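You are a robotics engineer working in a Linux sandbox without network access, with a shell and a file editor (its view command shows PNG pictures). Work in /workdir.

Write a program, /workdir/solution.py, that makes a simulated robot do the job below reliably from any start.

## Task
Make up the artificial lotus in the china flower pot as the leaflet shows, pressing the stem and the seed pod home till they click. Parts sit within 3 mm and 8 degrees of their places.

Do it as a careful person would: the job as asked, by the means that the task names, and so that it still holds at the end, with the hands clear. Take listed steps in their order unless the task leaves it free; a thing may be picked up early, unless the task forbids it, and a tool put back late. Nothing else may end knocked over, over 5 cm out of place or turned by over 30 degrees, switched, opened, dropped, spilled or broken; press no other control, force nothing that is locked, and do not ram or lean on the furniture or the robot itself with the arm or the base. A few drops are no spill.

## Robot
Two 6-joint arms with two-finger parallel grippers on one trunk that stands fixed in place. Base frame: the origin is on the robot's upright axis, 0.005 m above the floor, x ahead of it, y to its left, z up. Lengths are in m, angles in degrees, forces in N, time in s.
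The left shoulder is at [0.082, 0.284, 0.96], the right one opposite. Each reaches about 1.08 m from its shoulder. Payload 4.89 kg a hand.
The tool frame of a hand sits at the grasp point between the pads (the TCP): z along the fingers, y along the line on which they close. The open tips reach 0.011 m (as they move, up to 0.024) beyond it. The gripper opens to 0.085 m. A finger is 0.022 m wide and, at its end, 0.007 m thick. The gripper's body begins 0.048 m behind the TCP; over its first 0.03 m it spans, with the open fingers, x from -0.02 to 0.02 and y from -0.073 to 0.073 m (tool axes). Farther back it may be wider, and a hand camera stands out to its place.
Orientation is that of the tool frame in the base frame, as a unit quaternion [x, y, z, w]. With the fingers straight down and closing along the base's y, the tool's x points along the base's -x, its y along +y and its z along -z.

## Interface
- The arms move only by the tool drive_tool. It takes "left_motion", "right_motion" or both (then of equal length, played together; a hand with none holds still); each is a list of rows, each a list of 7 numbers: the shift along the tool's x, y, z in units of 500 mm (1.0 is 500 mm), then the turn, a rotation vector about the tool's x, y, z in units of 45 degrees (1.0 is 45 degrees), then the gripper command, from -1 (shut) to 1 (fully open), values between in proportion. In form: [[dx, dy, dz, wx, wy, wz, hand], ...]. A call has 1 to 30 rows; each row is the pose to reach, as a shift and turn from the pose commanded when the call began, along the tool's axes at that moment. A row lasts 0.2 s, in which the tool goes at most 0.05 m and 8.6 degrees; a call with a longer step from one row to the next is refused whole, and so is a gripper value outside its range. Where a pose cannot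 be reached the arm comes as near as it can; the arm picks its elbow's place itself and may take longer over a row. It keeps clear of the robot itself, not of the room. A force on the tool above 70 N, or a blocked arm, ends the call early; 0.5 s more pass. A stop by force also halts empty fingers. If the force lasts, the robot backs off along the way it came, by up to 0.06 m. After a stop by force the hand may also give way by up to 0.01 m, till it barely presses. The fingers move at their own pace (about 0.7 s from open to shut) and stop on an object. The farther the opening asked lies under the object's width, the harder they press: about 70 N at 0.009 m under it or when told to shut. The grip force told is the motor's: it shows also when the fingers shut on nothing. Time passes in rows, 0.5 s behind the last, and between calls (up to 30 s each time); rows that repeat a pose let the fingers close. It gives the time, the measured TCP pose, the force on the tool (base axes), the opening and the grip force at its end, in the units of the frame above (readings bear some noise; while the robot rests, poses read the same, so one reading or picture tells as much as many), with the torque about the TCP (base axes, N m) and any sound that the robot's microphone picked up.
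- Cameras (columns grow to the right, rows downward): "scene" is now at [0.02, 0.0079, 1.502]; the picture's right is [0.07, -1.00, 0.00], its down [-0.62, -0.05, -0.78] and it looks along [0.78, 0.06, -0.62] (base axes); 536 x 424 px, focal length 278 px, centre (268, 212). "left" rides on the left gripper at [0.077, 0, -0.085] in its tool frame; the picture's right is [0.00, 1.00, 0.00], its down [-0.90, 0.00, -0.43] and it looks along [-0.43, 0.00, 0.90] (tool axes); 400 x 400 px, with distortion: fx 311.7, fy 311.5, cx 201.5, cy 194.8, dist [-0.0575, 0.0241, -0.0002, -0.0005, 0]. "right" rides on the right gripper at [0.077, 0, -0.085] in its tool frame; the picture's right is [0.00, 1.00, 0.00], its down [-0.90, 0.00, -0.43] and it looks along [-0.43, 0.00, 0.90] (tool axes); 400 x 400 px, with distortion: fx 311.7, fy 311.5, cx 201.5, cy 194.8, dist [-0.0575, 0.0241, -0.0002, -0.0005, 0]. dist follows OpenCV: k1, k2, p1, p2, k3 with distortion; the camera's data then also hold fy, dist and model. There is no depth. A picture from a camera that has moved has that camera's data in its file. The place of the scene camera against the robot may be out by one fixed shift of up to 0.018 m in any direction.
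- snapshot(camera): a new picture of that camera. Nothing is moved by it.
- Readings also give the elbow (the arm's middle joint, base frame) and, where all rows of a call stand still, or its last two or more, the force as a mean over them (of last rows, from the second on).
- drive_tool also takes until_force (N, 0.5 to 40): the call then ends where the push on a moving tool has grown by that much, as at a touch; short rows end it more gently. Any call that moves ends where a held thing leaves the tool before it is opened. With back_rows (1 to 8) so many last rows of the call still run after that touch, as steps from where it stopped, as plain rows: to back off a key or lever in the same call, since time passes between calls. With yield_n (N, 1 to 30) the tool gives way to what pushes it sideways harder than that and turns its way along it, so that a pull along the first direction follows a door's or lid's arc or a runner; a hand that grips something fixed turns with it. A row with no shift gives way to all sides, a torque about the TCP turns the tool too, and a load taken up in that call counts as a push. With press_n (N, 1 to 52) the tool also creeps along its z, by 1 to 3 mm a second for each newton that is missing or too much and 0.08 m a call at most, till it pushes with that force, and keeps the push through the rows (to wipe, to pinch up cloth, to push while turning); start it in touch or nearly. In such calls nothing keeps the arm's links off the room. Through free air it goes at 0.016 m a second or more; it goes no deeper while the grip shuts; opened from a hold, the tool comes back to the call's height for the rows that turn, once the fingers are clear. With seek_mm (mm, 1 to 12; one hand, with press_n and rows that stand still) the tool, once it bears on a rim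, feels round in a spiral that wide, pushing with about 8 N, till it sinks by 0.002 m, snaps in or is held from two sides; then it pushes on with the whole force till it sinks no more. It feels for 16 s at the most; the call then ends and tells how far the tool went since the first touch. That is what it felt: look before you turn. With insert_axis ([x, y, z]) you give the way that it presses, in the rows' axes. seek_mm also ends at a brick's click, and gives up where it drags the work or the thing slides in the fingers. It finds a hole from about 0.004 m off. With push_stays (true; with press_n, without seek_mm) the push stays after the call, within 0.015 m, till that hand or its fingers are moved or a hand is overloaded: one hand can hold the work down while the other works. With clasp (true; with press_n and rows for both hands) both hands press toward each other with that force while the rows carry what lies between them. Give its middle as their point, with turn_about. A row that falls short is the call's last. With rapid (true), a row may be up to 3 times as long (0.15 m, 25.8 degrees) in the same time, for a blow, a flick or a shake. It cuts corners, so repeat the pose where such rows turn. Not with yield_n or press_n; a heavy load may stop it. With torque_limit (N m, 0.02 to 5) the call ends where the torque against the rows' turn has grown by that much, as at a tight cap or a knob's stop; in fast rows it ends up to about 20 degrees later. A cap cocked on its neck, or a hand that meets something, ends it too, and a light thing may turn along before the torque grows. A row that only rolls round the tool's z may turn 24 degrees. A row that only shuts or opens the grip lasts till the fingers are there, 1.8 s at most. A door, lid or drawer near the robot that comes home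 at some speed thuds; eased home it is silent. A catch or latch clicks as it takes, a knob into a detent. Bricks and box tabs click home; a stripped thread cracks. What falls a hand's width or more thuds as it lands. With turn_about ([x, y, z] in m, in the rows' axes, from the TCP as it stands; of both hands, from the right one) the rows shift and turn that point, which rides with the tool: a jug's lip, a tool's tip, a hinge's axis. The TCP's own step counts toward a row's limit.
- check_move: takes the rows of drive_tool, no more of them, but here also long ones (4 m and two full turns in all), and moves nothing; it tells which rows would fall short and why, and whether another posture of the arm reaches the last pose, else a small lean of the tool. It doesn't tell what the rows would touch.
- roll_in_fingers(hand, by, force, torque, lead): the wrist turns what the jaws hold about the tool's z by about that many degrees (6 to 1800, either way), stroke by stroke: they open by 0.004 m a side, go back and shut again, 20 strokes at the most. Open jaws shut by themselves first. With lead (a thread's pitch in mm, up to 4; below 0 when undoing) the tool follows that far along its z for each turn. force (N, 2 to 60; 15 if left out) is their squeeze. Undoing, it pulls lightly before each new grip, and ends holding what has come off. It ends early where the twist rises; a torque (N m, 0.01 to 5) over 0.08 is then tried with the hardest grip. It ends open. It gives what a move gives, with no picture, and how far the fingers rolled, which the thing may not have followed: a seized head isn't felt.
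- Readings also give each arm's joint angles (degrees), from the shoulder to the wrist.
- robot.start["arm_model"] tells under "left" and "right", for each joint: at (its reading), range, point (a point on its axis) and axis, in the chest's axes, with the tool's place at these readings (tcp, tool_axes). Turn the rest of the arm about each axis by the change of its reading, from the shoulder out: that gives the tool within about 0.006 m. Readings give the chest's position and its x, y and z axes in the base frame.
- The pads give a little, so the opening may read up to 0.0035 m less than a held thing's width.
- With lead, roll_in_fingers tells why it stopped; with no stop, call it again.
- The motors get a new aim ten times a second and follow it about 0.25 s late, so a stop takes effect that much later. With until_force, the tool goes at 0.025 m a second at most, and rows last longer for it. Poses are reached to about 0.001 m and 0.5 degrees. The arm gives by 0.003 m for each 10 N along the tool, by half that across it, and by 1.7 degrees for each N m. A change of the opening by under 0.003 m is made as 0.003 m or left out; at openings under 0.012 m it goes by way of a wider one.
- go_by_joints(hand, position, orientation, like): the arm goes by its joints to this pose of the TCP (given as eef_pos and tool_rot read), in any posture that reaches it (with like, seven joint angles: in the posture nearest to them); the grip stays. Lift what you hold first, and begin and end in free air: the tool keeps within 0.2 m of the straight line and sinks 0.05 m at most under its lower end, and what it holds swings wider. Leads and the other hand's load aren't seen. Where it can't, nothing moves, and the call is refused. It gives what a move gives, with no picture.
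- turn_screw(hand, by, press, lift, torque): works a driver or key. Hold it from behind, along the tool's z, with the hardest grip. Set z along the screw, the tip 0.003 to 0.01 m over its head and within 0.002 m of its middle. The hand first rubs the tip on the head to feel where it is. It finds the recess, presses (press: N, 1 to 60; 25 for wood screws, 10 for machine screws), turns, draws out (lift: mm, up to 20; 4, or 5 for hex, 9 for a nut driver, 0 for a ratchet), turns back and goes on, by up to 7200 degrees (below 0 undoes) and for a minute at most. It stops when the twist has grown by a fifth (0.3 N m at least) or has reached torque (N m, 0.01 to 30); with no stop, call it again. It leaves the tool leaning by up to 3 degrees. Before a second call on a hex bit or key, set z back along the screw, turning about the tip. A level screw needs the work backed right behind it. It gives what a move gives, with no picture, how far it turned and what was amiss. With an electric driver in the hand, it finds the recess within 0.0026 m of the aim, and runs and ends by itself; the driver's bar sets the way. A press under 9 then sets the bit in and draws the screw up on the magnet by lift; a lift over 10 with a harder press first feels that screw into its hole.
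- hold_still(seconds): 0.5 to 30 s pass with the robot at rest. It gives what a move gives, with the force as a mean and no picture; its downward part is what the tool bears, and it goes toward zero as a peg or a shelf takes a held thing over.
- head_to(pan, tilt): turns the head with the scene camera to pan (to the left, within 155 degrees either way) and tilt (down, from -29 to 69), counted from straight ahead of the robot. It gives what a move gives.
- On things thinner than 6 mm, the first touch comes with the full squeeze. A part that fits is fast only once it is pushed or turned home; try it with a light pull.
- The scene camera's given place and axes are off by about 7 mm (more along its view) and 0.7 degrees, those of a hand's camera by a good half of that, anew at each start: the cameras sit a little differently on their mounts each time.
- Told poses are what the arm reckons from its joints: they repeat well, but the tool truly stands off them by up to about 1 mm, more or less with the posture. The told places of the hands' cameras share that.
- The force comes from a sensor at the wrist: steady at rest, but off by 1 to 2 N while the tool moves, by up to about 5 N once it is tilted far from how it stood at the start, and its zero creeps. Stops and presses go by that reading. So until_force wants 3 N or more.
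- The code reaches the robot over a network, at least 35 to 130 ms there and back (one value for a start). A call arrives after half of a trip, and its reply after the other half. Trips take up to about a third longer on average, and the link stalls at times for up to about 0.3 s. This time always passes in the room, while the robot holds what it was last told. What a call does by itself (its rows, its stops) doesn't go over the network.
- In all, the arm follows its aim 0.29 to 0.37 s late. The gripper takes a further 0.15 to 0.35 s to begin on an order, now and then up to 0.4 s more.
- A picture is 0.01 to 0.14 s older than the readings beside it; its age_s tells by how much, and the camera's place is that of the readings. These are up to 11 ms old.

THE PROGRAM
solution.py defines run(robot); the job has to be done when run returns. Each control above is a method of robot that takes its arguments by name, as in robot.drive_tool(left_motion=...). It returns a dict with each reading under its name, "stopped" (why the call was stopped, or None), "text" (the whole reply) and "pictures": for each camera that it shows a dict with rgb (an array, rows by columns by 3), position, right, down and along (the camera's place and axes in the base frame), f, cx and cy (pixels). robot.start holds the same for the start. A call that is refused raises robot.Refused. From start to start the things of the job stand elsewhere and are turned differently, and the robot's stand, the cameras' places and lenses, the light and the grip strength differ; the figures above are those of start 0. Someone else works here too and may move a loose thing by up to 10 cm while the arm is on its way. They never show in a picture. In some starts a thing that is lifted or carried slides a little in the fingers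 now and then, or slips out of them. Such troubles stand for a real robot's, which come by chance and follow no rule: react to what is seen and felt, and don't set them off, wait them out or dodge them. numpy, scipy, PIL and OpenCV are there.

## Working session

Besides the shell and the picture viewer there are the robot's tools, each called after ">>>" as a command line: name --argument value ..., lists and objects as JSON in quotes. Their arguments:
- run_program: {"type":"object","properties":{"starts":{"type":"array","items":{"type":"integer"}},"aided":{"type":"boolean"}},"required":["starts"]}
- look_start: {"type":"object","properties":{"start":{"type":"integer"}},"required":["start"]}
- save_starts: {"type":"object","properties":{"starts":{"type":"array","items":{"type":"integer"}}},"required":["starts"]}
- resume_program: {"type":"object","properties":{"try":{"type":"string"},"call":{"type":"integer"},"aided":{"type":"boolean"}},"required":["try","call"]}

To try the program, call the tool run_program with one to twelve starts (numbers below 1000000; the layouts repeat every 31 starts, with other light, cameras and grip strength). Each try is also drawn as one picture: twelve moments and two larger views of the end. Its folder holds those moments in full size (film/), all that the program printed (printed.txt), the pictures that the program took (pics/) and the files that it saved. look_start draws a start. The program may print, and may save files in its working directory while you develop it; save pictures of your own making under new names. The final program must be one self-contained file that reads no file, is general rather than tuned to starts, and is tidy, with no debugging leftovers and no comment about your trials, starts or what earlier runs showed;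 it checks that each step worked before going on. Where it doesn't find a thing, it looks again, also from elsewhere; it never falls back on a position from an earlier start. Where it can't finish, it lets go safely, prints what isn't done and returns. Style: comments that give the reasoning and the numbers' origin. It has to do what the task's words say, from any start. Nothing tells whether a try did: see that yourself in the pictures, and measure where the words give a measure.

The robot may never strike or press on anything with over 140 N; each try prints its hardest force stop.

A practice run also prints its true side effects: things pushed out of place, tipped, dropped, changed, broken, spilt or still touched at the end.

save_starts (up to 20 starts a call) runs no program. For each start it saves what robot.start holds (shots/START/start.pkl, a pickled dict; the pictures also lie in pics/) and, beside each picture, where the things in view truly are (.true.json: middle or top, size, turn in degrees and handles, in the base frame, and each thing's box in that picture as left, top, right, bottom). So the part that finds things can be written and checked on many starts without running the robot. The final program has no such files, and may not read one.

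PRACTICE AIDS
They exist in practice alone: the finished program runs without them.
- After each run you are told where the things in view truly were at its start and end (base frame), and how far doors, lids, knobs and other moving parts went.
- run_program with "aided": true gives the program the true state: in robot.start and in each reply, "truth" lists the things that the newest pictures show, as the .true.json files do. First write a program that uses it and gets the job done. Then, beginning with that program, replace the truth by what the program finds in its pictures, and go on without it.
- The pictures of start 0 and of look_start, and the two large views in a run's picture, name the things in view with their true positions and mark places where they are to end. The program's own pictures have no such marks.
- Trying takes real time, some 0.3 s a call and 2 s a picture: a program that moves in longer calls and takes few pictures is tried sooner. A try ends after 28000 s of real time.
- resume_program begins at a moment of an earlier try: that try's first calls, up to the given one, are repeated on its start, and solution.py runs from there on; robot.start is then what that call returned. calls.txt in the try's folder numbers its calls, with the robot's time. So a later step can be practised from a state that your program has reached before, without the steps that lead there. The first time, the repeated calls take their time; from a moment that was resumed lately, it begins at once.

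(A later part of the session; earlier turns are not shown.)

```bash
cd /workdir; cat > t1.py <<'E'
import json,pickle,numpy as np
for s in range(31):
    T={}
    for c in ('scene','left','right'):
        d=json.load(open(f'shots/{s}/pics/000_{c}.true.json'))
        for t in d['things']: T[t['name']]=t
    st=pickle.load(open(f'shots/{s}/start.pkl','rb'))
    p=T['china flower pot']; a=np.radians(p['yaw']); R=np.array([[np.cos(a),np.sin(a)],[-np.sin(a),np.cos(a)]])
    print(s, np.round(st['left_eef_pos'],2), np.round(st['right_eef_pos'],2), p['centre'],p['yaw'],p['foot_top_z'][0], 'f',st['pictures']['scene']['f'],st['pictures']['left']['f'],st['pictures']['right']['f'],st['pictures']['left']['rgb'].shape,st['pictures']['scene']['rgb'].shape)
    o=[]
    for n,t in T.items():
        if 'size' not in t: o.append(n+'?'); continue
        if n.startswith('china'):continue
        r=R@(np.array(t['centre'][:2])-p['centre'][:2])
        o.append(f"{n[:9]} {r[0]:.3f},{r[1]:.3f},{t['yaw']-p['yaw']:.0f},{t['tilt']}")
    print('     ',' | '.join(o))
st=pickle.load(open(f'shots/0/start.pkl','rb'))
for k,v in st.items():
    if k!='pictures': print(k,':',v)
print({k:v for k,v in st['pictures']['left'].items() if k!='rgb'})
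E
python3 t1.py
```

```text
0 [0.58 0.37 1.01] [ 0.55 -0.08  1.1 ] [0.729, 0.148, 0.777] -81.0 0.739 f 277.6 311.7 311.7 (400, 400, 3) (424, 536, 3)
      leaf coll -0.271,-0.053,8,0 | lotus cal -0.106,0.106,0,0 | large pet 0.260,0.063,0,0 | middle pe 0.152,-0.055,0,0 | small pet 0.110,0.109,0,0 | lotus ste -0.219,0.091,0,0 | lotus see -0.131,-0.059,0,0 | dark grey 0.000,0.020,0,0
1 [0.53 0.37 1.1 ] [ 0.54 -0.14  1.03] [0.824, 0.105, 0.776] -89.0 0.738 f 246.3 311.7 311.7 (400, 400, 3) (424, 536, 3)
      leaf coll -0.269,-0.056,8,0 | lotus cal -0.106,0.105,0,0 | large pet 0.338,0.116,64,0 | middle pe 0.153,-0.055,0,0 | small pet 0.110,0.110,0,0 | lotus ste -0.219,0.089,0,0 | lotus see -0.129,-0.061,0,0
2 [0.6  0.14 1.04] [ 0.51 -0.31  1.09] [0.762, -0.185, 0.773] -103.0 0.735 f 216.0 311.7 311.7 (400, 400, 3) (424, 536, 3)
      leaf coll -0.270,-0.057,8,0 | lotus cal -0.107,0.105,0,0 | large pet 0.345,0.059,93,0 | middle pe 0.153,-0.053,0,0 | small pet 0.109,0.111,0,0 | lotus ste -0.222,0.088,0,0 | lotus see -0.130,-0.061,0,0
3 [0.63 0.21 1.09] [ 0.7  -0.35  1.03] [0.799, -0.077, 0.779] -97.0 0.742 f 210.6 311.7 311.7 (400, 400, 3) (424, 536, 3)
      leaf coll -0.270,-0.056,8,0 | lotus cal -0.108,0.105,0,0 | large pet 0.355,0.041,-74,0 | middle pe 0.153,-0.054,0,0 | small pet 0.109,0.110,0,0 | lotus ste -0.220,0.089,0,0 | lotus see -0.131,-0.060,0,0 | dark grey -0.000,0.020,0,0
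4 [0.51 0.32 1.03] [ 0.56 -0.06  1.09] [0.831, 0.152, 0.775] -86.0 0.737 f 257.7 311.7 311.7 (400, 400, 3) (424, 536, 3)
      leaf coll -0.270,-0.053,8,0 | lotus cal -0.106,0.106,0,0 | large pet 0.348,0.069,252,0 | middle pe 0.152,-0.056,0,0 | small pet 0.111,0.110,0,0 | lotus ste -0.219,0.092,0,0 | lotus see -0.130,-0.059,0,0
5 [0.61 0.47 1.1 ] [ 0.56 -0.06  1.03] [0.758, 0.113, 0.777] -83.0 0.74 f 231.6 311.7 311.7 (400, 400, 3) (424, 536, 3)
      leaf coll -0.271,-0.053,8,0 | lotus cal -0.106,0.106,0,0 | large pet 0.261,0.065,0,0 | middle pe 0.152,-0.055,0,0 | small pet 0.110,0.109,0,0 | lotus ste -0.219,0.091,0,0 | lotus see -0.130,-0.060,0,0 | dark grey 0.000,0.020,0,0
6 [0.63 0.45 1.08] [ 0.56 -0.06  1.04] [0.728, 0.174, 0.787] -81.0 0.75 f 228.1 311.7 311.7 (400, 400, 3) (424, 536, 3)
      leaf coll -0.270,-0.054,8,0 | lotus cal -0.107,0.105,0,0 | large pet 0.345,0.112,-67,0 | middle pe 0.152,-0.055,0,0 | small pet 0.110,0.110,0,0 | lotus ste -0.220,0.090,0,0 | lotus see -0.130,-0.060,0,0 | dark grey 0.000,0.020,0,0
7 [0.57 0.47 1.03] [ 0.56 -0.08  1.04] [0.819, 0.133, 0.782] -82.0 0.745 f 228.6 311.7 311.7 (400, 400, 3) (424, 536, 3)
      leaf coll -0.269,-0.056,8,0 | lotus cal -0.107,0.105,0,0 | large pet 0.319,0.092,186,0 | middle pe 0.153,-0.054,0,0 | small pet 0.109,0.111,0,0 | lotus ste -0.221,0.089,0,0 | lotus see -0.130,-0.061,0,0
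8 [0.5  0.52 1.02] [0.56 0.03 1.07] [0.67, 0.399, 0.778] -51.0 0.74 f 202.7 311.7 311.7 (400, 400, 3) (424, 536, 3)
      leaf coll -0.271,-0.055,8,0 | lotus cal -0.107,0.105,0,0 | large pet 0.329,0.113,190,0 | middle pe 0.152,-0.055,0,0 | small pet 0.109,0.110,0,0 | lotus ste -0.221,0.090,0,0 | lotus see -0.131,-0.060,0,0 | dark grey -0.001,0.020,0,0 | teal pyjama shorts? | pressing  -0.103,0.098,1,0 | lotus lea -0.029,0.308,1,0
9 [0.52 0.21 1.01] [ 0.54 -0.15  1.1 ] [0.805, 0.01, 0.773] -93.0 0.735 f 214.0 311.7 311.7 (400, 400, 3) (424, 536, 3)
      leaf coll -0.269,-0.056,8,0 | lotus cal -0.107,0.105,0,0 | large pet 0.342,0.048,161,0 | middle pe 0.153,-0.055,0,0 | small pet 0.110,0.110,0,0 | lotus ste -0.220,0.090,0,0 | lotus see -0.129,-0.061,0,0
10 [0.45 0.4  1.05] [ 0.55 -0.1   1.06] [0.735, 0.183, 0.778] -87.0 0.741 f 202.7 311.7 311.7 (400, 400, 3) (424, 536, 3)
      leaf coll -0.269,-0.057,8,0 | lotus cal -0.107,0.104,0,0 | large pet 0.349,0.026,30,0 | middle pe 0.153,-0.054,0,0 | small pet 0.110,0.110,0,0 | lotus ste -0.221,0.089,0,0 | lotus see -0.129,-0.061,0,0
11 [0.56 0.3  1.04] [ 0.65 -0.21  1.05] [0.801, 0.047, 0.791] -90.0 0.753 f 222.5 311.7 311.7 (400, 400, 3) (424, 536, 3)
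      leaf coll -0.270,-0.054,8,0 | lotus cal -0.106,0.105,0,0 | large pet 0.260,0.063,0,0 | middle pe 0.152,-0.056,0,0 | small pet 0.111,0.109,0,0 | lotus ste -0.220,0.091,0,0 | lotus see -0.130,-0.059,0,0 | dark grey 0.000,0.020,0,0
12 [0.57 0.28 1.1 ] [ 0.62 -0.23  1.07] [0.796, -0.023, 0.774] -90.0 0.737 f 221.6 311.7 311.7 (400, 400, 3) (424, 536, 3)
      leaf coll -0.270,-0.053,8,0 | lotus cal -0.105,0.105,0,0 | large pet 0.261,0.063,0,0 | middle pe 0.152,-0.056,0,0 | small pet 0.111,0.109,0,0 | lotus ste -0.219,0.091,0,0 | lotus see -0.130,-0.059,0,0 | dark grey 0.000,0.020,0,0
13 [0.5  0.39 1.05] [ 0.57 -0.17  1.02] [0.751, 0.092, 0.772] -77.0 0.735 f 254.0 311.7 311.7 (400, 400, 3) (424, 536, 3)
      leaf coll -0.270,-0.057,8,0 | lotus cal -0.107,0.104,0,0 | large pet 0.349,0.053,138,0 | middle pe 0.153,-0.054,0,0 | small pet 0.110,0.110,0,0 | lotus ste -0.221,0.089,0,0 | lotus see -0.129,-0.062,0,0 | dark grey 0.000,0.019,0,0
14 [ 0.56 -0.04  1.04] [ 0.52 -0.56  1.06] [0.583, -0.441, 0.791] -127.0 0.753 f 227.2 311.7 311.7 (400, 400, 3) (424, 536, 3)
      leaf coll -0.269,-0.053,8,0 | lotus cal -0.105,0.106,0,0 | large pet 0.260,0.063,0,0 | middle pe 0.153,-0.056,0,0 | small pet 0.112,0.109,0,0 | lotus ste -0.219,0.092,0,0 | lotus see -0.130,-0.059,0,0 | dark grey 0.001,0.021,0,0 | lotus lea 0.063,0.314,-1,0
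15 [0.56 0.28 1.09] [ 0.55 -0.11  1.09] [0.845, 0.069, 0.785] -81.0 0.747 f 210.2 311.7 311.7 (400, 400, 3) (424, 536, 3)
      leaf coll -0.270,-0.054,8,0 | lotus cal -0.107,0.105,0,0 | large pet 0.339,0.125,-7,0 | middle pe 0.152,-0.055,0,0 | small pet 0.110,0.109,0,0 | lotus ste -0.220,0.090,0,0 | lotus see -0.130,-0.060,0,0
16 [0.55 0.32 1.05] [ 0.57 -0.2   1.07] [0.842, 0.064, 0.786] -87.0 0.749 f 253.5 311.7 311.7 (400, 400, 3) (424, 536, 3)
      leaf coll -0.270,-0.054,8,0 | lotus cal -0.106,0.105,0,0 | large pet 0.261,0.063,0,0 | middle pe 0.152,-0.056,0,0 | small pet 0.111,0.108,0,0 | lotus ste -0.220,0.091,0,0 | lotus see -0.130,-0.059,0,0
17 [0.58 0.36 1.02] [ 0.59 -0.15  1.05] [0.826, 0.079, 0.79] -83.0 0.752 f 208.6 311.7 311.7 (400, 400, 3) (424, 536, 3)
      leaf coll -0.270,-0.055,8,0 | lotus cal -0.106,0.105,0,0 | large pet 0.261,0.065,0,0 | middle pe 0.152,-0.055,0,0 | small pet 0.110,0.109,0,0 | lotus ste -0.220,0.090,0,0 | lotus see -0.130,-0.060,0,0
18 [0.66 0.22 1.07] [ 0.51 -0.31  1.05] [0.739, -0.138, 0.791] -99.0 0.754 f 202.6 311.7 311.7 (400, 400, 3) (424, 536, 3)
      leaf coll -0.270,-0.054,8,0 | lotus cal -0.106,0.106,0,0 | large pet 0.355,0.063,137,0 | middle pe 0.152,-0.055,0,0 | small pet 0.110,0.110,0,0 | lotus ste -0.219,0.092,0,0 | lotus see -0.130,-0.059,0,0 | dark grey -0.000,0.020,0,0
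19 [0.46 0.48 1.12] [0.47 0.08 1.04] [0.685, 0.366, 0.779] -58.0 0.741 f 266.9 311.7 311.7 (400, 400, 3) (424, 536, 3)
      leaf coll -0.269,-0.056,8,0 | lotus cal -0.106,0.104,0,0 | large pet 0.260,0.065,0,0 | middle pe 0.153,-0.055,0,0 | small pet 0.110,0.110,0,0 | lotus ste -0.220,0.089,0,0 | lotus see -0.130,-0.060,0,0
20 [0.58 0.42 1.06] [ 0.59 -0.2   1.08] [0.794, 0.104, 0.777] -90.0 0.74 f 218.4 311.7 311.7 (400, 400, 3) (424, 536, 3)
      leaf coll -0.270,-0.056,8,0 | lotus cal -0.107,0.105,0,0 | large pet 0.341,0.077,71,0 | middle pe 0.153,-0.054,0,0 | small pet 0.110,0.111,0,0 | lotus ste -0.220,0.089,0,0 | lotus see -0.130,-0.060,0,0
21 [0.57 0.45 1.11] [ 0.55 -0.12  1.13] [0.8, 0.186, 0.785] -75.0 0.748 f 211.0 311.7 311.7 (400, 400, 3) (424, 536, 3)
      leaf coll -0.270,-0.056,8,0 | lotus cal -0.107,0.104,0,0 | large pet 0.260,0.065,0,0 | middle pe 0.153,-0.055,0,0 | small pet 0.110,0.109,0,0 | lotus ste -0.220,0.089,0,0 | lotus see -0.130,-0.060,0,0
22 [0.62 0.33 1.09] [ 0.68 -0.29  1.04] [0.75, -0.013, 0.774] -97.0 0.737 f 267.6 311.7 311.7 (400, 400, 3) (424, 536, 3)
      leaf coll -0.269,-0.055,8,0 | lotus cal -0.106,0.105,0,0 | large pet 0.260,0.065,0,0 | middle pe 0.153,-0.055,0,0 | small pet 0.110,0.110,0,0 | lotus ste -0.220,0.090,0,0 | lotus see -0.130,-0.060,0,0 | dark grey 0.001,0.020,0,0
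23 [0.52 0.2  1.09] [ 0.55 -0.26  1.1 ] [0.735, -0.069, 0.79] -102.0 0.753 f 246.7 311.7 311.7 (400, 400, 3) (424, 536, 3)
      leaf coll -0.270,-0.053,8,0 | lotus cal -0.106,0.106,0,0 | large pet 0.338,0.070,18,0 | middle pe 0.152,-0.056,0,0 | small pet 0.111,0.109,0,0 | lotus ste -0.220,0.091,0,0 | lotus see -0.130,-0.059,0,0 | dark grey -0.000,0.020,0,0
24 [0.52 0.22 1.04] [ 0.67 -0.27  1.07] [0.767, -0.014, 0.783] -99.0 0.745 f 273.2 311.7 311.7 (400, 400, 3) (424, 536, 3)
      leaf coll -0.271,-0.054,8,0 | lotus cal -0.107,0.106,0,0 | large pet 0.318,-0.021,2,0 | middle pe 0.152,-0.056,0,0 | small pet 0.110,0.110,0,0 | lotus ste -0.220,0.091,0,0 | lotus see -0.130,-0.059,0,0 | dark grey -0.000,0.020,0,0
25 [0.52 0.21 1.11] [ 0.53 -0.18  1.08] [0.752, -0.041, 0.784] -104.0 0.746 f 256.5 311.7 311.7 (400, 400, 3) (424, 536, 3)
      leaf coll -0.270,-0.053,8,0 | lotus cal -0.106,0.106,0,0 | large pet 0.260,0.064,0,0 | middle pe 0.153,-0.056,0,0 | small pet 0.111,0.110,0,0 | lotus ste -0.220,0.092,0,0 | lotus see -0.131,-0.059,0,0 | dark grey 0.000,0.021,0,0
26 [0.56 0.43 1.1 ] [ 0.47 -0.05  1.11] [0.8, 0.175, 0.772] -77.0 0.735 f 267.8 311.7 311.7 (400, 400, 3) (424, 536, 3)
      leaf coll -0.270,-0.057,8,0 | lotus cal -0.107,0.104,0,0 | large pet 0.317,0.129,182,0 | middle pe 0.153,-0.055,0,0 | small pet 0.109,0.110,0,0 | lotus ste -0.221,0.088,0,0 | lotus see -0.130,-0.061,0,0
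27 [0.47 0.39 1.12] [ 0.56 -0.02  1.02] [0.855, 0.205, 0.782] -79.0 0.744 f 237.9 311.7 311.7 (400, 400, 3) (424, 536, 3)
      leaf coll -0.270,-0.054,8,0 | lotus cal -0.106,0.105,0,0 | large pet 0.261,0.063,0,0 | middle pe 0.152,-0.056,0,0 | small pet 0.111,0.109,0,0 | lotus ste -0.220,0.091,0,0 | lotus see -0.130,-0.059,0,0
28 [0.4  0.51 1.06] [0.47 0.08 1.03] [0.688, 0.351, 0.787] -58.0 0.749 f 251.2 311.7 311.7 (400, 400, 3) (424, 536, 3)
      leaf coll -0.270,-0.054,8,0 | lotus cal -0.106,0.106,0,0 | large pet 0.261,0.065,0,0 | middle pe 0.153,-0.055,0,0 | small pet 0.111,0.110,0,0 | lotus ste -0.219,0.091,0,0 | lotus see -0.130,-0.059,0,0
29 [0.57 0.23 1.02] [ 0.56 -0.25  1.04] [0.756, -0.039, 0.781] -101.0 0.743 f 258.8 311.7 311.7 (400, 400, 3) (424, 536, 3)
      leaf coll -0.270,-0.054,8,0 | lotus cal -0.106,0.105,0,0 | large pet 0.331,0.072,271,0 | middle pe 0.152,-0.056,0,0 | small pet 0.111,0.109,0,0 | lotus ste -0.219,0.091,0,0 | lotus see -0.130,-0.060,0,0 | dark grey 0.000,0.019,0,0
30 [0.64 0.3  1.08] [ 0.53 -0.28  1.11] [0.802, -0.037, 0.782] -94.0 0.744 f 226.6 311.7 311.7 (400, 400, 3) (424, 536, 3)
      leaf coll -0.270,-0.055,8,0 | lotus cal -0.107,0.105,0,0 | large pet 0.324,0.115,176,0 | middle pe 0.152,-0.056,0,0 | small pet 0.110,0.110,0,0 | lotus ste -0.220,0.090,0,0 | lotus see -0.130,-0.060,0,0
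stopped : None
text : time: 0.0
left_eef_pos: [0.5821, 0.3682, 1.014]
left_tool_rot: [0.0, 1.0, 0.0, 0.0]
left_contact_force: [0.0, 0.0, 0.0]
left_moment: [0.0, 0.0, 0.0]
left_opening: 0.0852
left_gripper_force: 0.1
left_joint angles: [-9.1, 4.9, 0.0, 104.0, 108.9, 90.0, -9.2]
left_elbow: [0.097, 0.4192, 1.3828]
right_eef_pos: [0.5544, -0.0796, 1.095]
right_tool_rot: [-0.001, 1.0, -0.001, -0.001]
right_contact_force: [0.0, 0.0, 0.0]
right_moment: [0.0, 0.0, 0.0]
right_opening: 0.0852
right_gripper_force: 0.1
right_joint angles: [21.7, 12.9, 0.0, 82.5, 95.3, 90.0, 21.6]
right_elbow: [0.1461, -0.378, 1.374]
chest position: [-0.0001, -0.0001, 0.9599]
chest axes: [[1.0, -0.0002, 0.0], [0.0002, 1.0, 0.0], [0.0, 0.0, 1.0]]
head pan, tilt: [4.2, 38.7]
time : 0.0
left_eef_pos : [0.5821, 0.3682, 1.014]
left_tool_rot : [0.0, 1.0, 0.0, 0.0]
left_contact_force : [0.0, 0.0, 0.0]
left_moment : [0.0, 0.0, 0.0]
left_opening : 0.0852
left_gripper_force : 0.1
left_joint angles : [-9.1, 4.9, 0.0, 104.0, 108.9, 90.0, -9.2]
left_elbow : [0.097, 0.4192, 1.3828]
right_eef_pos : [0.5544, -0.0796, 1.095]
right_tool_rot : [-0.001, 1.0, -0.001, -0.001]
right_contact_force : [0.0, 0.0, 0.0]
right_moment : [0.0, 0.0, 0.0]
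right_opening : 0.0852
right_gripper_force : 0.1
right_joint angles : [21.7, 12.9, 0.0, 82.5, 95.3, 90.0, 21.6]
right_elbow : [0.1461, -0.378, 1.374]
chest position : [-0.0001, -0.0001, 0.9599]
chest axes : [[1.0, -0.0002, 0.0], [0.0002, 1.0, 0.0], [0.0, 0.0, 1.0]]
head pan, tilt : [4.2, 38.7]
arm_model : {'left': {'at': [-9.15, 4.91, 0.0, 104.03, 108.91, 90.0, -9.18], 'range': [[-170.0, 170.0], [-95.0, 112.0], [0.0, 0.0], [2.0, 164.0], [-66.0, 273.0], [-170.0, 170.0], [-175.0, 175.0]], 'point': [[0.06, 0.42, 0.0], [0.0819, 0.2838, 0.0], [0.0819, 0.2838, 0.0], [0.097, 0.4189, 0.4234], [0.4631, 0.4778, 0.2962], [0.4833, 0.3524, 0.2962], [0.582, 0.3683, 0.1962]], 'axis': [[0.0, 0.0, -1.0], [-0.159, 0.9873, 0.0], [0.0, 0.0, 0.0], [-0.159, 0.9873, 0.0], [0.159, -0.9873, 0.0], [0.9873, 0.159, -0.0004], [0.0004, 0.0001, 1.0]], 'slides': [False, False, False, False, False, False, False], 'tcp': [0.5819, 0.3683, 0.0541], 'tool_axes': [[-1.0, 0.0006, 0.0004], [0.0006, 1.0, -0.0001], [-0.0004, -0.0001, -1.0]]}, 'right': {'at': [21.66, 12.94, 0.0, 82.48, 95.33, 90.03, 21.59], 'range': [[-170.0, 170.0], [-95.0, 112.0], [0.0, 0.0], [2.0, 164.0], [-66.0, 273.0], [-170.0, 170.0], [-175.0, 175.0]], 'point': [[0.06, -0.42, 0.0], [0.0091, -0.2917, 0.0], [0.0091, -0.2917, 0.0], [0.1459, -0.3784, 0.4142], [0.5085, -0.2343, 0.3772], [0.4617, -0.1163, 0.3772], [0.5545, -0.0795, 0.277]], 'axis': [[0.0, 0.0, 1.0], [-0.3691, 0.9294, 0.0], [0.0, 0.0, 0.0], [-0.3691, 0.9294, 0.0], [0.3691, -0.9294, 0.0], [-0.9294, -0.3691, 0.0016], [-0.0013, -0.0011, -1.0]], 'slides': [False, False, False, False, False, False, False], 'tcp': [0.5543, -0.0797, 0.135], 'tool_axes': [[-1.0, -0.0012, 0.0013], [-0.0012, 1.0, -0.0011], [-0.0013, -0.0011, -1.0]]}}
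{'position': array([0.5055, 0.3665, 1.0982]), 'right': array([ 0.0019,  1.    , -0.0014]), 'down': array([ 0.9032, -0.0011,  0.4293]), 'along': array([ 0.4293, -0.002 , -0.9032]), 'f': 311.7, 'cx': 201.5, 'cy': 194.8, 'fy': 311.5, 'dist': array([-0.0575,  0.0241, -0.0002, -0.0005,  0.    ]), 'model': 'radial', 'age_s': 0.037}
```

>>> look_start --start 8

```text
time: 0.0
left_eef_pos: [0.5017, 0.5236, 1.0182]
left_tool_rot: [0.0, 1.0, 0.0, 0.0]
left_contact_force: [0.0, 0.0, 0.0]
left_moment: [0.0, 0.0, 0.0]
left_opening: 0.0853
left_gripper_force: 0.1
left_joint angles: [-30.4, -5.3, 0.0, 113.6, 108.3, 90.0, -30.3]
left_elbow: [0.03, 0.394, 1.3829]
right_eef_pos: [0.5593, 0.0345, 1.066]
right_tool_rot: [0.0, 1.0, 0.0, 0.0]
right_contact_force: [0.0, 0.0, 0.0]
right_moment: [0.0, 0.0, 0.0]
right_opening: 0.0853
right_gripper_force: 0.1
right_joint angles: [30.9, 23.9, 0.0, 72.0, 95.9, 90.0, 30.9]
right_elbow: [0.2038, -0.326, 1.3492]
chest position: [0.0002, 0.0001, 0.9599]
chest axes: [[1.0, -0.0002, 0.0], [0.0002, 1.0, 0.0], [0.0, 0.0, 1.0]]
head pan, tilt: [25.6, 44.8]
pictures: runs/003_start8/pics/000_scene.png, runs/003_start8/pics/000_right.png, runs/003_start8/pics/000_left.png
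```

View /workdir/runs/003_start8/pics/000_scene.png

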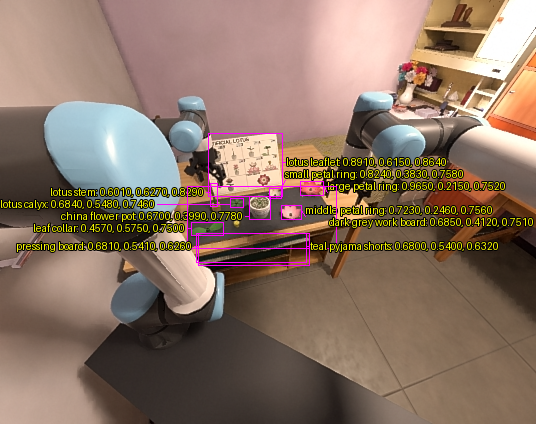

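```bash
cd /workdir; python3 -c "
import json
for s in (8,14):
  for c in ('scene','left','right'):
    for t in json.load(open(f'shots/{s}/pics/000_{c}.true.json'))['things']:
        if t['name'][:5] in ('teal ','press','china') or 'leaflet' in t['name']: print(s,c,t)
from PIL import Image
W=Image.new('RGB',(400*4,400*4))
for i,s in enumerate([1,2,3,8,14,19,24,27]):
    W.paste(Image.open(f'shots/{s}/pics/000_right.png'),((2*i%4)*400,(i//2)*400))
    W.paste(Image.open(f'shots/{s}/pics/000_left.png'),((2*i%4+1)*400,(i//2)*400))
W.save('v/a.png')
"
```

```text
8 scene {'name': 'china flower pot', 'centre': [0.67, 0.399, 0.778], 'size': [0.104, 0.104, 0.075], 'yaw': -51.0, 'tilt': 0, 'foot_top_z': [0.74, 0.815], 'box': [249, 196, 270, 219]}
8 scene {'name': 'teal pyjama shorts', 'centre': [0.68, 0.54, 0.632], 'corners': [[0.704, 0.144, 0.635], [0.992, 0.545, 0.636], [0.737, 0.844, 0.64], [0.293, 0.628, 0.635]], 'top_z': 0.647, 'own_corners': [[0.293, 0.628, 0.635], [0.704, 0.144, 0.635], [0.992, 0.545, 0.636], [0.737, 0.844, 0.64]], 'lies_open': 1.0, 'neck': [0.864, 0.696, 0.631], 'box': [196, 233, 306, 262]}
8 scene {'name': 'pressing board', 'centre': [0.681, 0.541, 0.626], 'size': [0.66, 0.51, 0.007], 'yaw': -50.0, 'tilt': 0, 'foot_top_z': [0.622, 0.629], 'box': [198, 233, 309, 265]}
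8 scene {'name': 'lotus leaflet', 'centre': [0.891, 0.615, 0.864], 'size': [0.42, 0.193, 0.265], 'yaw': -50.0, 'tilt': 0, 'foot_top_z': [0.731, 0.997], 'box': [208, 133, 282, 196]}
8 left {'name': 'china flower pot', 'centre': [0.67, 0.399, 0.778], 'size': [0.104, 0.104, 0.075], 'yaw': -51.0, 'tilt': 0, 'foot_top_z': [0.74, 0.815], 'box': [60, 213, 141, 308]}
8 left {'name': 'teal pyjama shorts', 'centre': [0.68, 0.54, 0.632], 'corners': [[0.704, 0.144, 0.635], [0.992, 0.545, 0.636], [0.737, 0.844, 0.64], [0.293, 0.628, 0.635]], 'top_z': 0.647, 'own_corners': [[0.293, 0.628, 0.635], [0.704, 0.144, 0.635], [0.992, 0.545, 0.636], [0.737, 0.844, 0.64]], 'lies_open': 1.0, 'neck': [0.864, 0.696, 0.631]}
8 left {'name': 'pressing board', 'centre': [0.681, 0.541, 0.626], 'size': [0.66, 0.51, 0.007], 'yaw': -50.0, 'tilt': 0, 'foot_top_z': [0.622, 0.629]}
8 left {'name': 'lotus leaflet', 'centre': [0.891, 0.615, 0.864], 'size': [0.42, 0.193, 0.265], 'yaw': -50.0, 'tilt': 0, 'foot_top_z': [0.731, 0.997], 'box': [126, 243, 386, 404]}
8 right {'name': 'china flower pot', 'centre': [0.67, 0.399, 0.778], 'size': [0.104, 0.104, 0.075], 'yaw': -51.0, 'tilt': 0, 'foot_top_z': [0.74, 0.815]}
8 right {'name': 'teal pyjama shorts', 'centre': [0.68, 0.54, 0.632], 'corners': [[0.704, 0.144, 0.635], [0.992, 0.545, 0.636], [0.737, 0.844, 0.64], [0.293, 0.628, 0.635]], 'top_z': 0.647, 'own_corners': [[0.293, 0.628, 0.635], [0.704, 0.144, 0.635], [0.992, 0.545, 0.636], [0.737, 0.844, 0.64]], 'lies_open': 1.0, 'neck': [0.864, 0.696, 0.631], 'box': [263, 76, 411, 189]}
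8 right {'name': 'pressing board', 'centre': [0.681, 0.541, 0.626], 'size': [0.66, 0.51, 0.007], 'yaw': -50.0, 'tilt': 0, 'foot_top_z': [0.622, 0.629], 'box': [252, 59, 411, 193]}
8 right {'name': 'lotus leaflet', 'centre': [0.891, 0.615, 0.864], 'size': [0.42, 0.193, 0.265], 'yaw': -50.0, 'tilt': 0, 'foot_top_z': [0.731, 0.997]}
14 scene {'name': 'china flower pot', 'centre': [0.583, -0.441, 0.791], 'size': [0.104, 0.104, 0.075], 'yaw': -127.0, 'tilt': 0, 'foot_top_z': [0.753, 0.828], 'box': [267, 208, 292, 235]}
14 scene {'name': 'lotus leaflet', 'centre': [0.796, -0.68, 0.877], 'size': [0.42, 0.193, 0.265], 'yaw': -128.0, 'tilt': 0, 'foot_top_z': [0.744, 1.01], 'box': [254, 135, 334, 203]}
14 left {'name': 'china flower pot', 'centre': [0.583, -0.441, 0.791], 'size': [0.104, 0.104, 0.075], 'yaw': -127.0, 'tilt': 0, 'foot_top_z': [0.753, 0.828]}
14 left {'name': 'lotus leaflet', 'centre': [0.796, -0.68, 0.877], 'size': [0.42, 0.193, 0.265], 'yaw': -128.0, 'tilt': 0, 'foot_top_z': [0.744, 1.01]}
14 right {'name': 'china flower pot', 'centre': [0.583, -0.441, 0.791], 'size': [0.104, 0.104, 0.075], 'yaw': -127.0, 'tilt': 0, 'foot_top_z': [0.753, 0.828], 'box': [253, 125, 351, 219]}
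14 right {'name': 'lotus leaflet', 'centre': [0.796, -0.68, 0.877], 'size': [0.42, 0.193, 0.265], 'yaw': -128.0, 'tilt': 0, 'foot_top_z': [0.744, 1.01], 'box': [-9, 161, 261, 404]}
```

View /workdir/v/a.png

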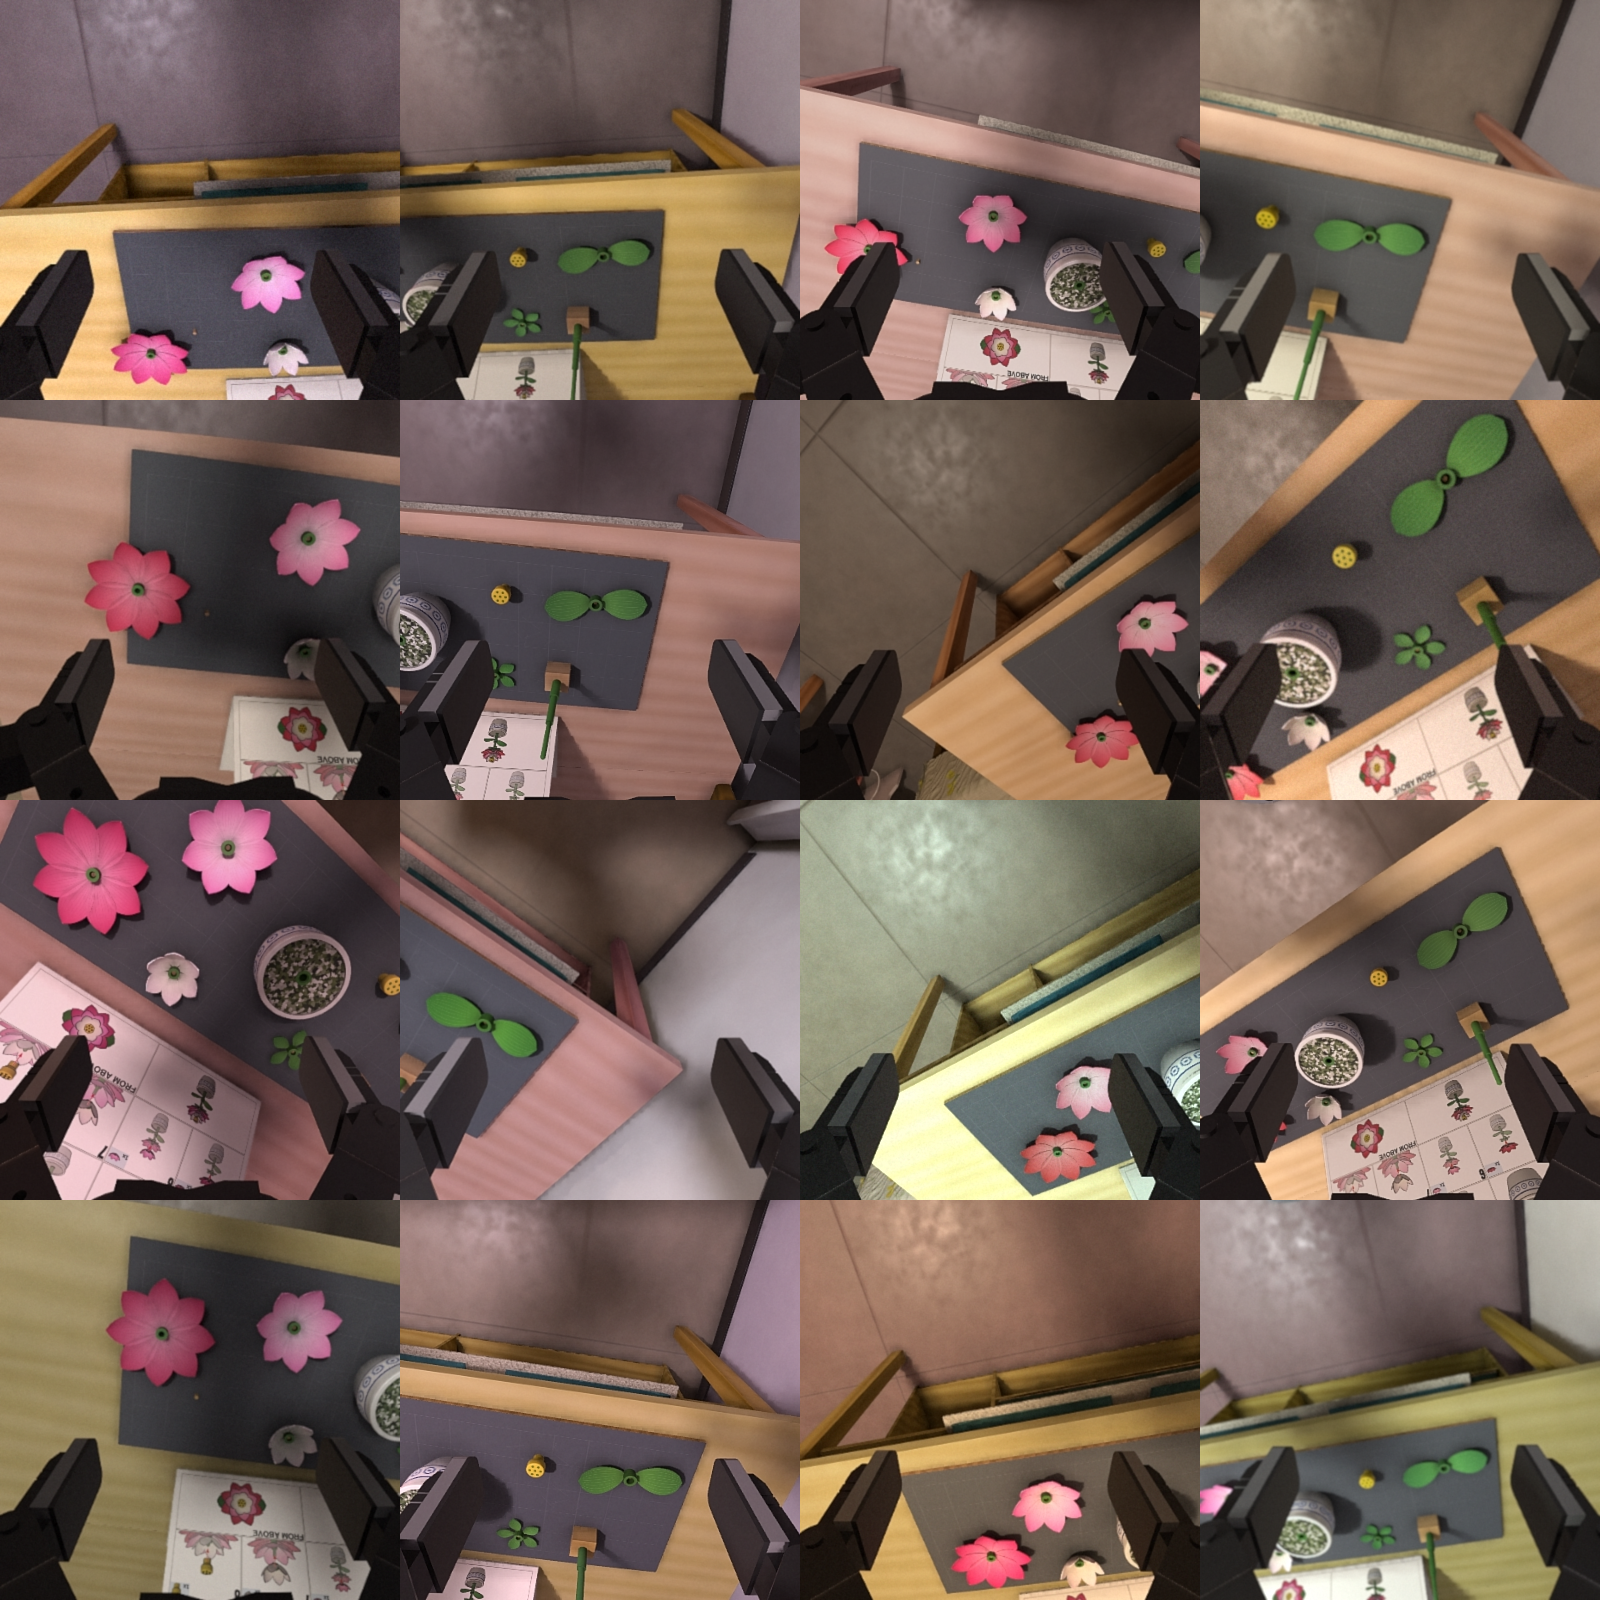

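```bash
cd /workdir; cat > lib0.py <<'E'
import numpy as np, pickle, cv2
from scipy.spatial.transform import Rotation as Rot
CAM_P=np.array([0.077,0,-0.085]); CAM_T=np.degrees(np.arctan2(0.429,0.903))
def down(yaw,tilt=0):
    """tool pointing down; yaw: heading of the camera's view; tilt: fingers swung toward that heading"""
    return Rot.from_euler('z',yaw,degrees=True).as_matrix()@Rot.from_euler('y',-tilt,degrees=True).as_matrix()@np.diag([-1.,1,-1])
class Bot:
    def __init__(s,robot):
        s.r=robot; s.last=robot.start; s.grip={h:float(np.clip(robot.start[h+'_opening']/0.085*2-1,-1,1)) for h in('left','right')}; s.shots=[]
        for h in s.grip:
            if robot.start[h+'_gripper_force']>5: s.grip[h]=-1
        s.truth={}; s.upd(robot.start)
    def upd(s,r):
        s.last={**s.last,**r}
        t=r.get('truth')
        if t:
            if isinstance(t,dict): t=t.get('things',t)
            for x in t: s.truth[x['name']]=x
        return r
    def pose(s,h):
        return np.array(s.last[h+'_eef_pos']),Rot.from_quat(s.last[h+'_tool_rot']).as_matrix()
    def move(s,h,p=None,R=None,opening=None,step=0.045,turn=8.0,hold=0,**kw):
        if opening is not None: s.grip[h]=float(np.clip(opening/0.085*2-1,-1,1))
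        p0,R0=s.pose(h)
        p=p0 if p is None else np.array(p,float); R=R0 if R is None else R
        while True:
            p0,R0=s.pose(h)
            d=R0.T@(p-p0); w=Rot.from_matrix(R0.T@R).as_rotvec(degrees=True)
            n=max(1,int(np.ceil(max(np.linalg.norm(d)/step,np.linalg.norm(w)/turn))))
            rows=[[*(d*k/n/0.5),*(w*k/n/45),s.grip[h]] for k in range(1,min(n,30)+1)]
            rows=(rows+[rows[-1]]*hold)[:30]
            r=s.upd(s.r.drive_tool(**{h+'_motion':[[float(x) for x in q] for q in rows]},**kw))
            if r['stopped']: print('  stopped:',r['stopped'])
            if n<=30 or r['stopped']: break
        e=np.linalg.norm(s.pose(h)[0]-p)
        if e>0.003 and not kw: print('  short by',e)
        return r
    def snap(s,h,name):
        r=s.upd(s.r.snapshot(camera=h)); pic=dict(r['pictures'][h]); pic['name']=name; pic['hand']=h
        if h!='scene': pic['tool']=s.pose(h); pic['opening']=s.last[h+'_opening']
        pic['truth']=dict(s.truth)
        s.shots.append(pic); return pic
    def look(s,h,target,yaw,tilt,dist,name,via=None):
        R=down(yaw,tilt); along=R@np.array([-0.429,0,0.903])
        p=np.array(target)-along*dist-R@CAM_P
        if via is not None:
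            p0,R0=s.pose(h)
            if p0[2]<via-0.005: s.move(h,[p0[0],p0[1],via])
            s.move(h,[p[0],p[1],max(via,p[2])],R)
        s.move(h,p,R,hold=1); return s.snap(h,name)
    def save(s): pickle.dump(s.shots,open('shots.pkl','wb'))
E
cat > ex1.py <<'E'
def run(robot):
    b=Bot(robot)
    print(robot.start.keys()); print(robot.start['truth'])
    T=b.truth; pot=T['china flower pot']; yaw=pot['yaw']+90; z0=pot['foot_top_z'][0]
    a=np.radians(pot['yaw']); ex=np.array([np.cos(a),np.sin(a),0]); ey=np.array([-np.sin(a),np.cos(a),0]); ez=np.array([0,0,1.])
    O=np.array([*pot['centre'][:2],z0])
    try:
        b.move('right',O+ex*0.35-ey*0.2+ez*0.35)
        print(b.last['text'], b.last.keys(), b.last['pictures'].keys())
        b.look('left',O-0.029*ex+0.29*ey+0.125*ez,yaw,35,0.36,'leaflet',via=z0+0.3)
        for v in (0.185,0.12,0.055):
            us=(-0.17,-0.08,0.02,0.11)
            if v==0.12: us=us[::-1]
            if v==0.055: us=(-0.12,0.07)
            for u in us:
                b.look('left',O+u*ex+(0.215+v*0.55)*ey+v*ez,yaw,25 if v>0.15 else 10,0.18 if v>0.1 else 0.21,'leaflet')
        b.move('left',O-ex*0.3-ey*0.15+ez*0.3,down(yaw)) if b.move('left',b.pose('left')[0]+ez*0.15) else 0
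    finally: b.save()
E
cat lib0.py ex1.py > solution.py
```

```text
(no output)
```

>>> run_program --starts '[0]' --aided true

```text
start 0: the program ran to its end; ended at 25 s after 27 calls; force stops 0; side effects: none; picture: runs/004_start0/film.png
truly, at the start (base frame, m): china flower pot middle [0.729, 0.148, 0.777], turned -81.0 degrees; leaf collar middle [0.634, 0.407, 0.749], turned -73.0 degrees; lotus calyx middle [0.817, 0.269, 0.745], turned -81.0 degrees; large petal ring middle [0.832, -0.099, 0.75], turned -81.0 degrees; middle petal ring middle [0.698, -0.011, 0.755], turned -81.0 degrees; small petal ring middle [0.854, 0.056, 0.756], turned -81.0 degrees; lotus stem middle [0.785, 0.379, 0.828], turned -81.0 degrees; lotus seed pod middle [0.65, 0.268, 0.753], turned -81.0 degrees; dark grey work board middle [0.749, 0.151, 0.75], turned -81.0 degrees
truly, at the end (base frame, m): china flower pot middle [0.729, 0.148, 0.777], turned -81.0 degrees; leaf collar middle [0.634, 0.407, 0.749], turned -73.0 degrees; lotus calyx middle [0.817, 0.269, 0.745], turned -81.0 degrees; large petal ring middle [0.832, -0.099, 0.75], turned -81.0 degrees; middle petal ring middle [0.698, -0.011, 0.755], turned -81.0 degrees; small petal ring middle [0.854, 0.056, 0.756], turned -81.0 degrees; lotus stem middle [0.785, 0.379, 0.828], turned -81.0 degrees; lotus seed pod middle [0.65, 0.268, 0.753], turned -81.0 degrees
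 -73.0, 'tilt': 0, 'foot_top_z': [0.739, 0.758]}, {'name': 'lotus calyx', 'centre': [0.817, 0.269, 0.745], 'size': [0.071, 0.075, 0.012], 'yaw': -81.0, 'tilt': 0, 'foot_top_z': [0.739, 0.751]}, {'name': 'large petal ring', 'centre': [0.832, -0.099, 0.75], 'size': [0.14, 0.14, 0.022], 'yaw': -81.0, 'tilt': 0, 'foot_top_z': [0.739, 0.762]}, {'name': 'middle petal ring', 'centre': [0.698, -0.011, 0.755], 'size': [0.102, 0.104, 0.032], 'yaw': -81.0, 'tilt': 0, 'foot_top_z': [0.739, 0.771]}, {'name': 'small petal ring', 'centre': [0.854, 0.056, 0.756], 'size': [0.075, 0.066, 0.034], 'yaw': -81.0, 'tilt': 0, 'foot_top_z': [0.739, 0.774]}, {'name': 'lotus stem', 'centre': [0.785, 0.379, 0.828], 'size': [0.015, 0.015, 0.167], 'yaw': -81.0, 'tilt': 0, 'foot_top_z': [0.744, 0.911]}, {'name': 'lotus seed pod', 'centre': [0.65, 0.268, 0.753], 'size': [0.026, 0.026, 0.028], 'yaw': -81.0, 'tilt': 0, 'foot_top_z': [0.739, 0.767]}, {'name': 'dark grey work board', 'centre': [0.749, 0.151, 0.75], 'size': [0.74, 0.3, 0.039], 'yaw': -81.0, 'tilt': 0, 'foot_top_z': [0.73, 0.769]}]
time: 1.5
left_eef_pos: [0.5822, 0.3679, 1.0141]
left_tool_rot: [0.001, 1.0, 0.0, 0.0]
left_contact_force: [0.1, 0.3, 0.2]
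left_moment: [-0.04, 0.03, -0.01]
left_opening: 0.0852
left_gripper_force: 0.0
left_joint angles: [-9.1, 4.9, 0.0, 104.0, 108.9, 90.0, -9.2]
left_elbow: [0.097, 0.4192, 1.3828]
right_eef_pos: [0.5857, -0.2293, 1.0886]
right_tool_rot: [-0.001, 1.0, 0.001, -0.001]
right_contact_force: [-0.8, -0.1, -0.1]
right_moment: [0.0, -0.11, 0.02]
right_opening: 0.0852
right_gripper_force: 0.2
right_joint angles: [6.0, 7.4, 0.0, 90.0, 97.3, 89.9, 6.0]
right_elbow: [0.114, -0.407, 1.381]
right joints allow a turn about the tool's z of: [170.0, -180.0]
chest position: [-0.0001, -0.0002, 0.9599]
chest axes: [[1.0, -0.0001, 0.0], [0.0001, 1.0, 0.0001], [0.0, -0.0001, 1.0]]
head pan, tilt: [4.2, 38.7] dict_keys(['stopped', 'text', 'time', 'left_eef_pos', 'left_tool_rot', 'left_contact_force', 'left_moment', 'left_opening', 'left_gripper_force', 'left_joint angles', 'left_elbow', 'right_eef_pos', 'right_tool_rot', 'right_contact_force', 'right_moment', 'right_opening', 'right_gripper_force', 'right_joint angles', 'right_elbow', 'chest position', 'chest axes', 'head pan, tilt', 'truth', 'pictures', 'arm_model', "right joints allow a turn about the tool's z of"]) dict_keys([])
  short by 0.08784197890652289
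  short by 0.10402385923257114
  short by 0.053076362177203226
  short by 0.11291877611805753
```

```bash
cd /workdir; ls runs/004_start0 runs/004_start0/pics; cat runs/004_start0/calls.txt | cut -c1-200 | head -30; cat > mont.py <<'E'
import sys,pickle,numpy as np,cv2
def montage(ims,cols,out,scale=1):
    ims=[cv2.resize(i,None,fx=scale,fy=scale,interpolation=cv2.INTER_CUBIC if scale>=1 else cv2.INTER_AREA) for i in ims]
    h=max(i.shape[0] for i in ims); w=max(i.shape[1] for i in ims); rows=-(-len(ims)//cols)
    W=np.zeros((h*rows,w*cols,3),np.uint8)
    for k,i in enumerate(ims): W[k//cols*h:k//cols*h+i.shape[0],k%cols*w:k%cols*w+i.shape[1]]=i
    cv2.imwrite(out,W[...,::-1])
if __name__=='__main__':
    S=pickle.load(open(sys.argv[1]+'/shots.pkl','rb'))
    idx=eval(sys.argv[2]); cols=int(sys.argv[3]); sc=float(sys.argv[4])
    ims=[]
    for i in idx:
        if i>=len(S): continue
        im=np.ascontiguousarray(S[i]['rgb'][::-1,::-1] if S[i]['hand']!='scene' else S[i]['rgb']).copy()
        cv2.putText(im,f"{i} {S[i]['name']}",(2,12),0,0.4,(255,255,0),1); ims.append(im)
    print(len(S)); montage(ims,cols,'v/a.png',sc)
E
python3 mont.py runs/004_start0 'range(12)' 4 1.2
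```

```text
runs/004_start0:
calls.txt
film
film.png
pics
printed.txt
shots.pkl
solution.py

runs/004_start0/pics:
000_left.json
000_left.png
000_right.json
000_right.png
000_scene.json
000_scene.png
006_left.json
006_left.png
008_left.json
008_left.png
010_left.json
010_left.png
013_left.json
013_left.png
015_left.json
015_left.png
017_left.json
017_left.png
019_left.json
019_left.png
021_left.json
021_left.png
024_left.json
024_left.png
026_left.json
026_left.png
028_left.json
028_left.png
1 1.5 s drive_tool
2 2.5 s drive_tool
3 4.7 s drive_tool
4 5.8 s drive_tool
5 5.9 s snapshot
6 8.0 s drive_tool
7 8.1 s snapshot
8 9.6 s drive_tool
9 9.6 s snapshot
10 11.2 s drive_tool
11 11.2 s snapshot
12 12.2 s drive_tool
13 12.2 s snapshot
14 13.1 s drive_tool
15 13.2 s snapshot
16 14.1 s drive_tool
17 14.2 s snapshot
18 15.7 s drive_tool
19 15.7 s snapshot
20 17.3 s drive_tool
21 17.3 s snapshot
22 18.7 s drive_tool
23 18.7 s snapshot
24 20.6 s drive_tool
25 20.7 s snapshot
26 21.8 s drive_tool
27 25.2 s drive_tool
11
```

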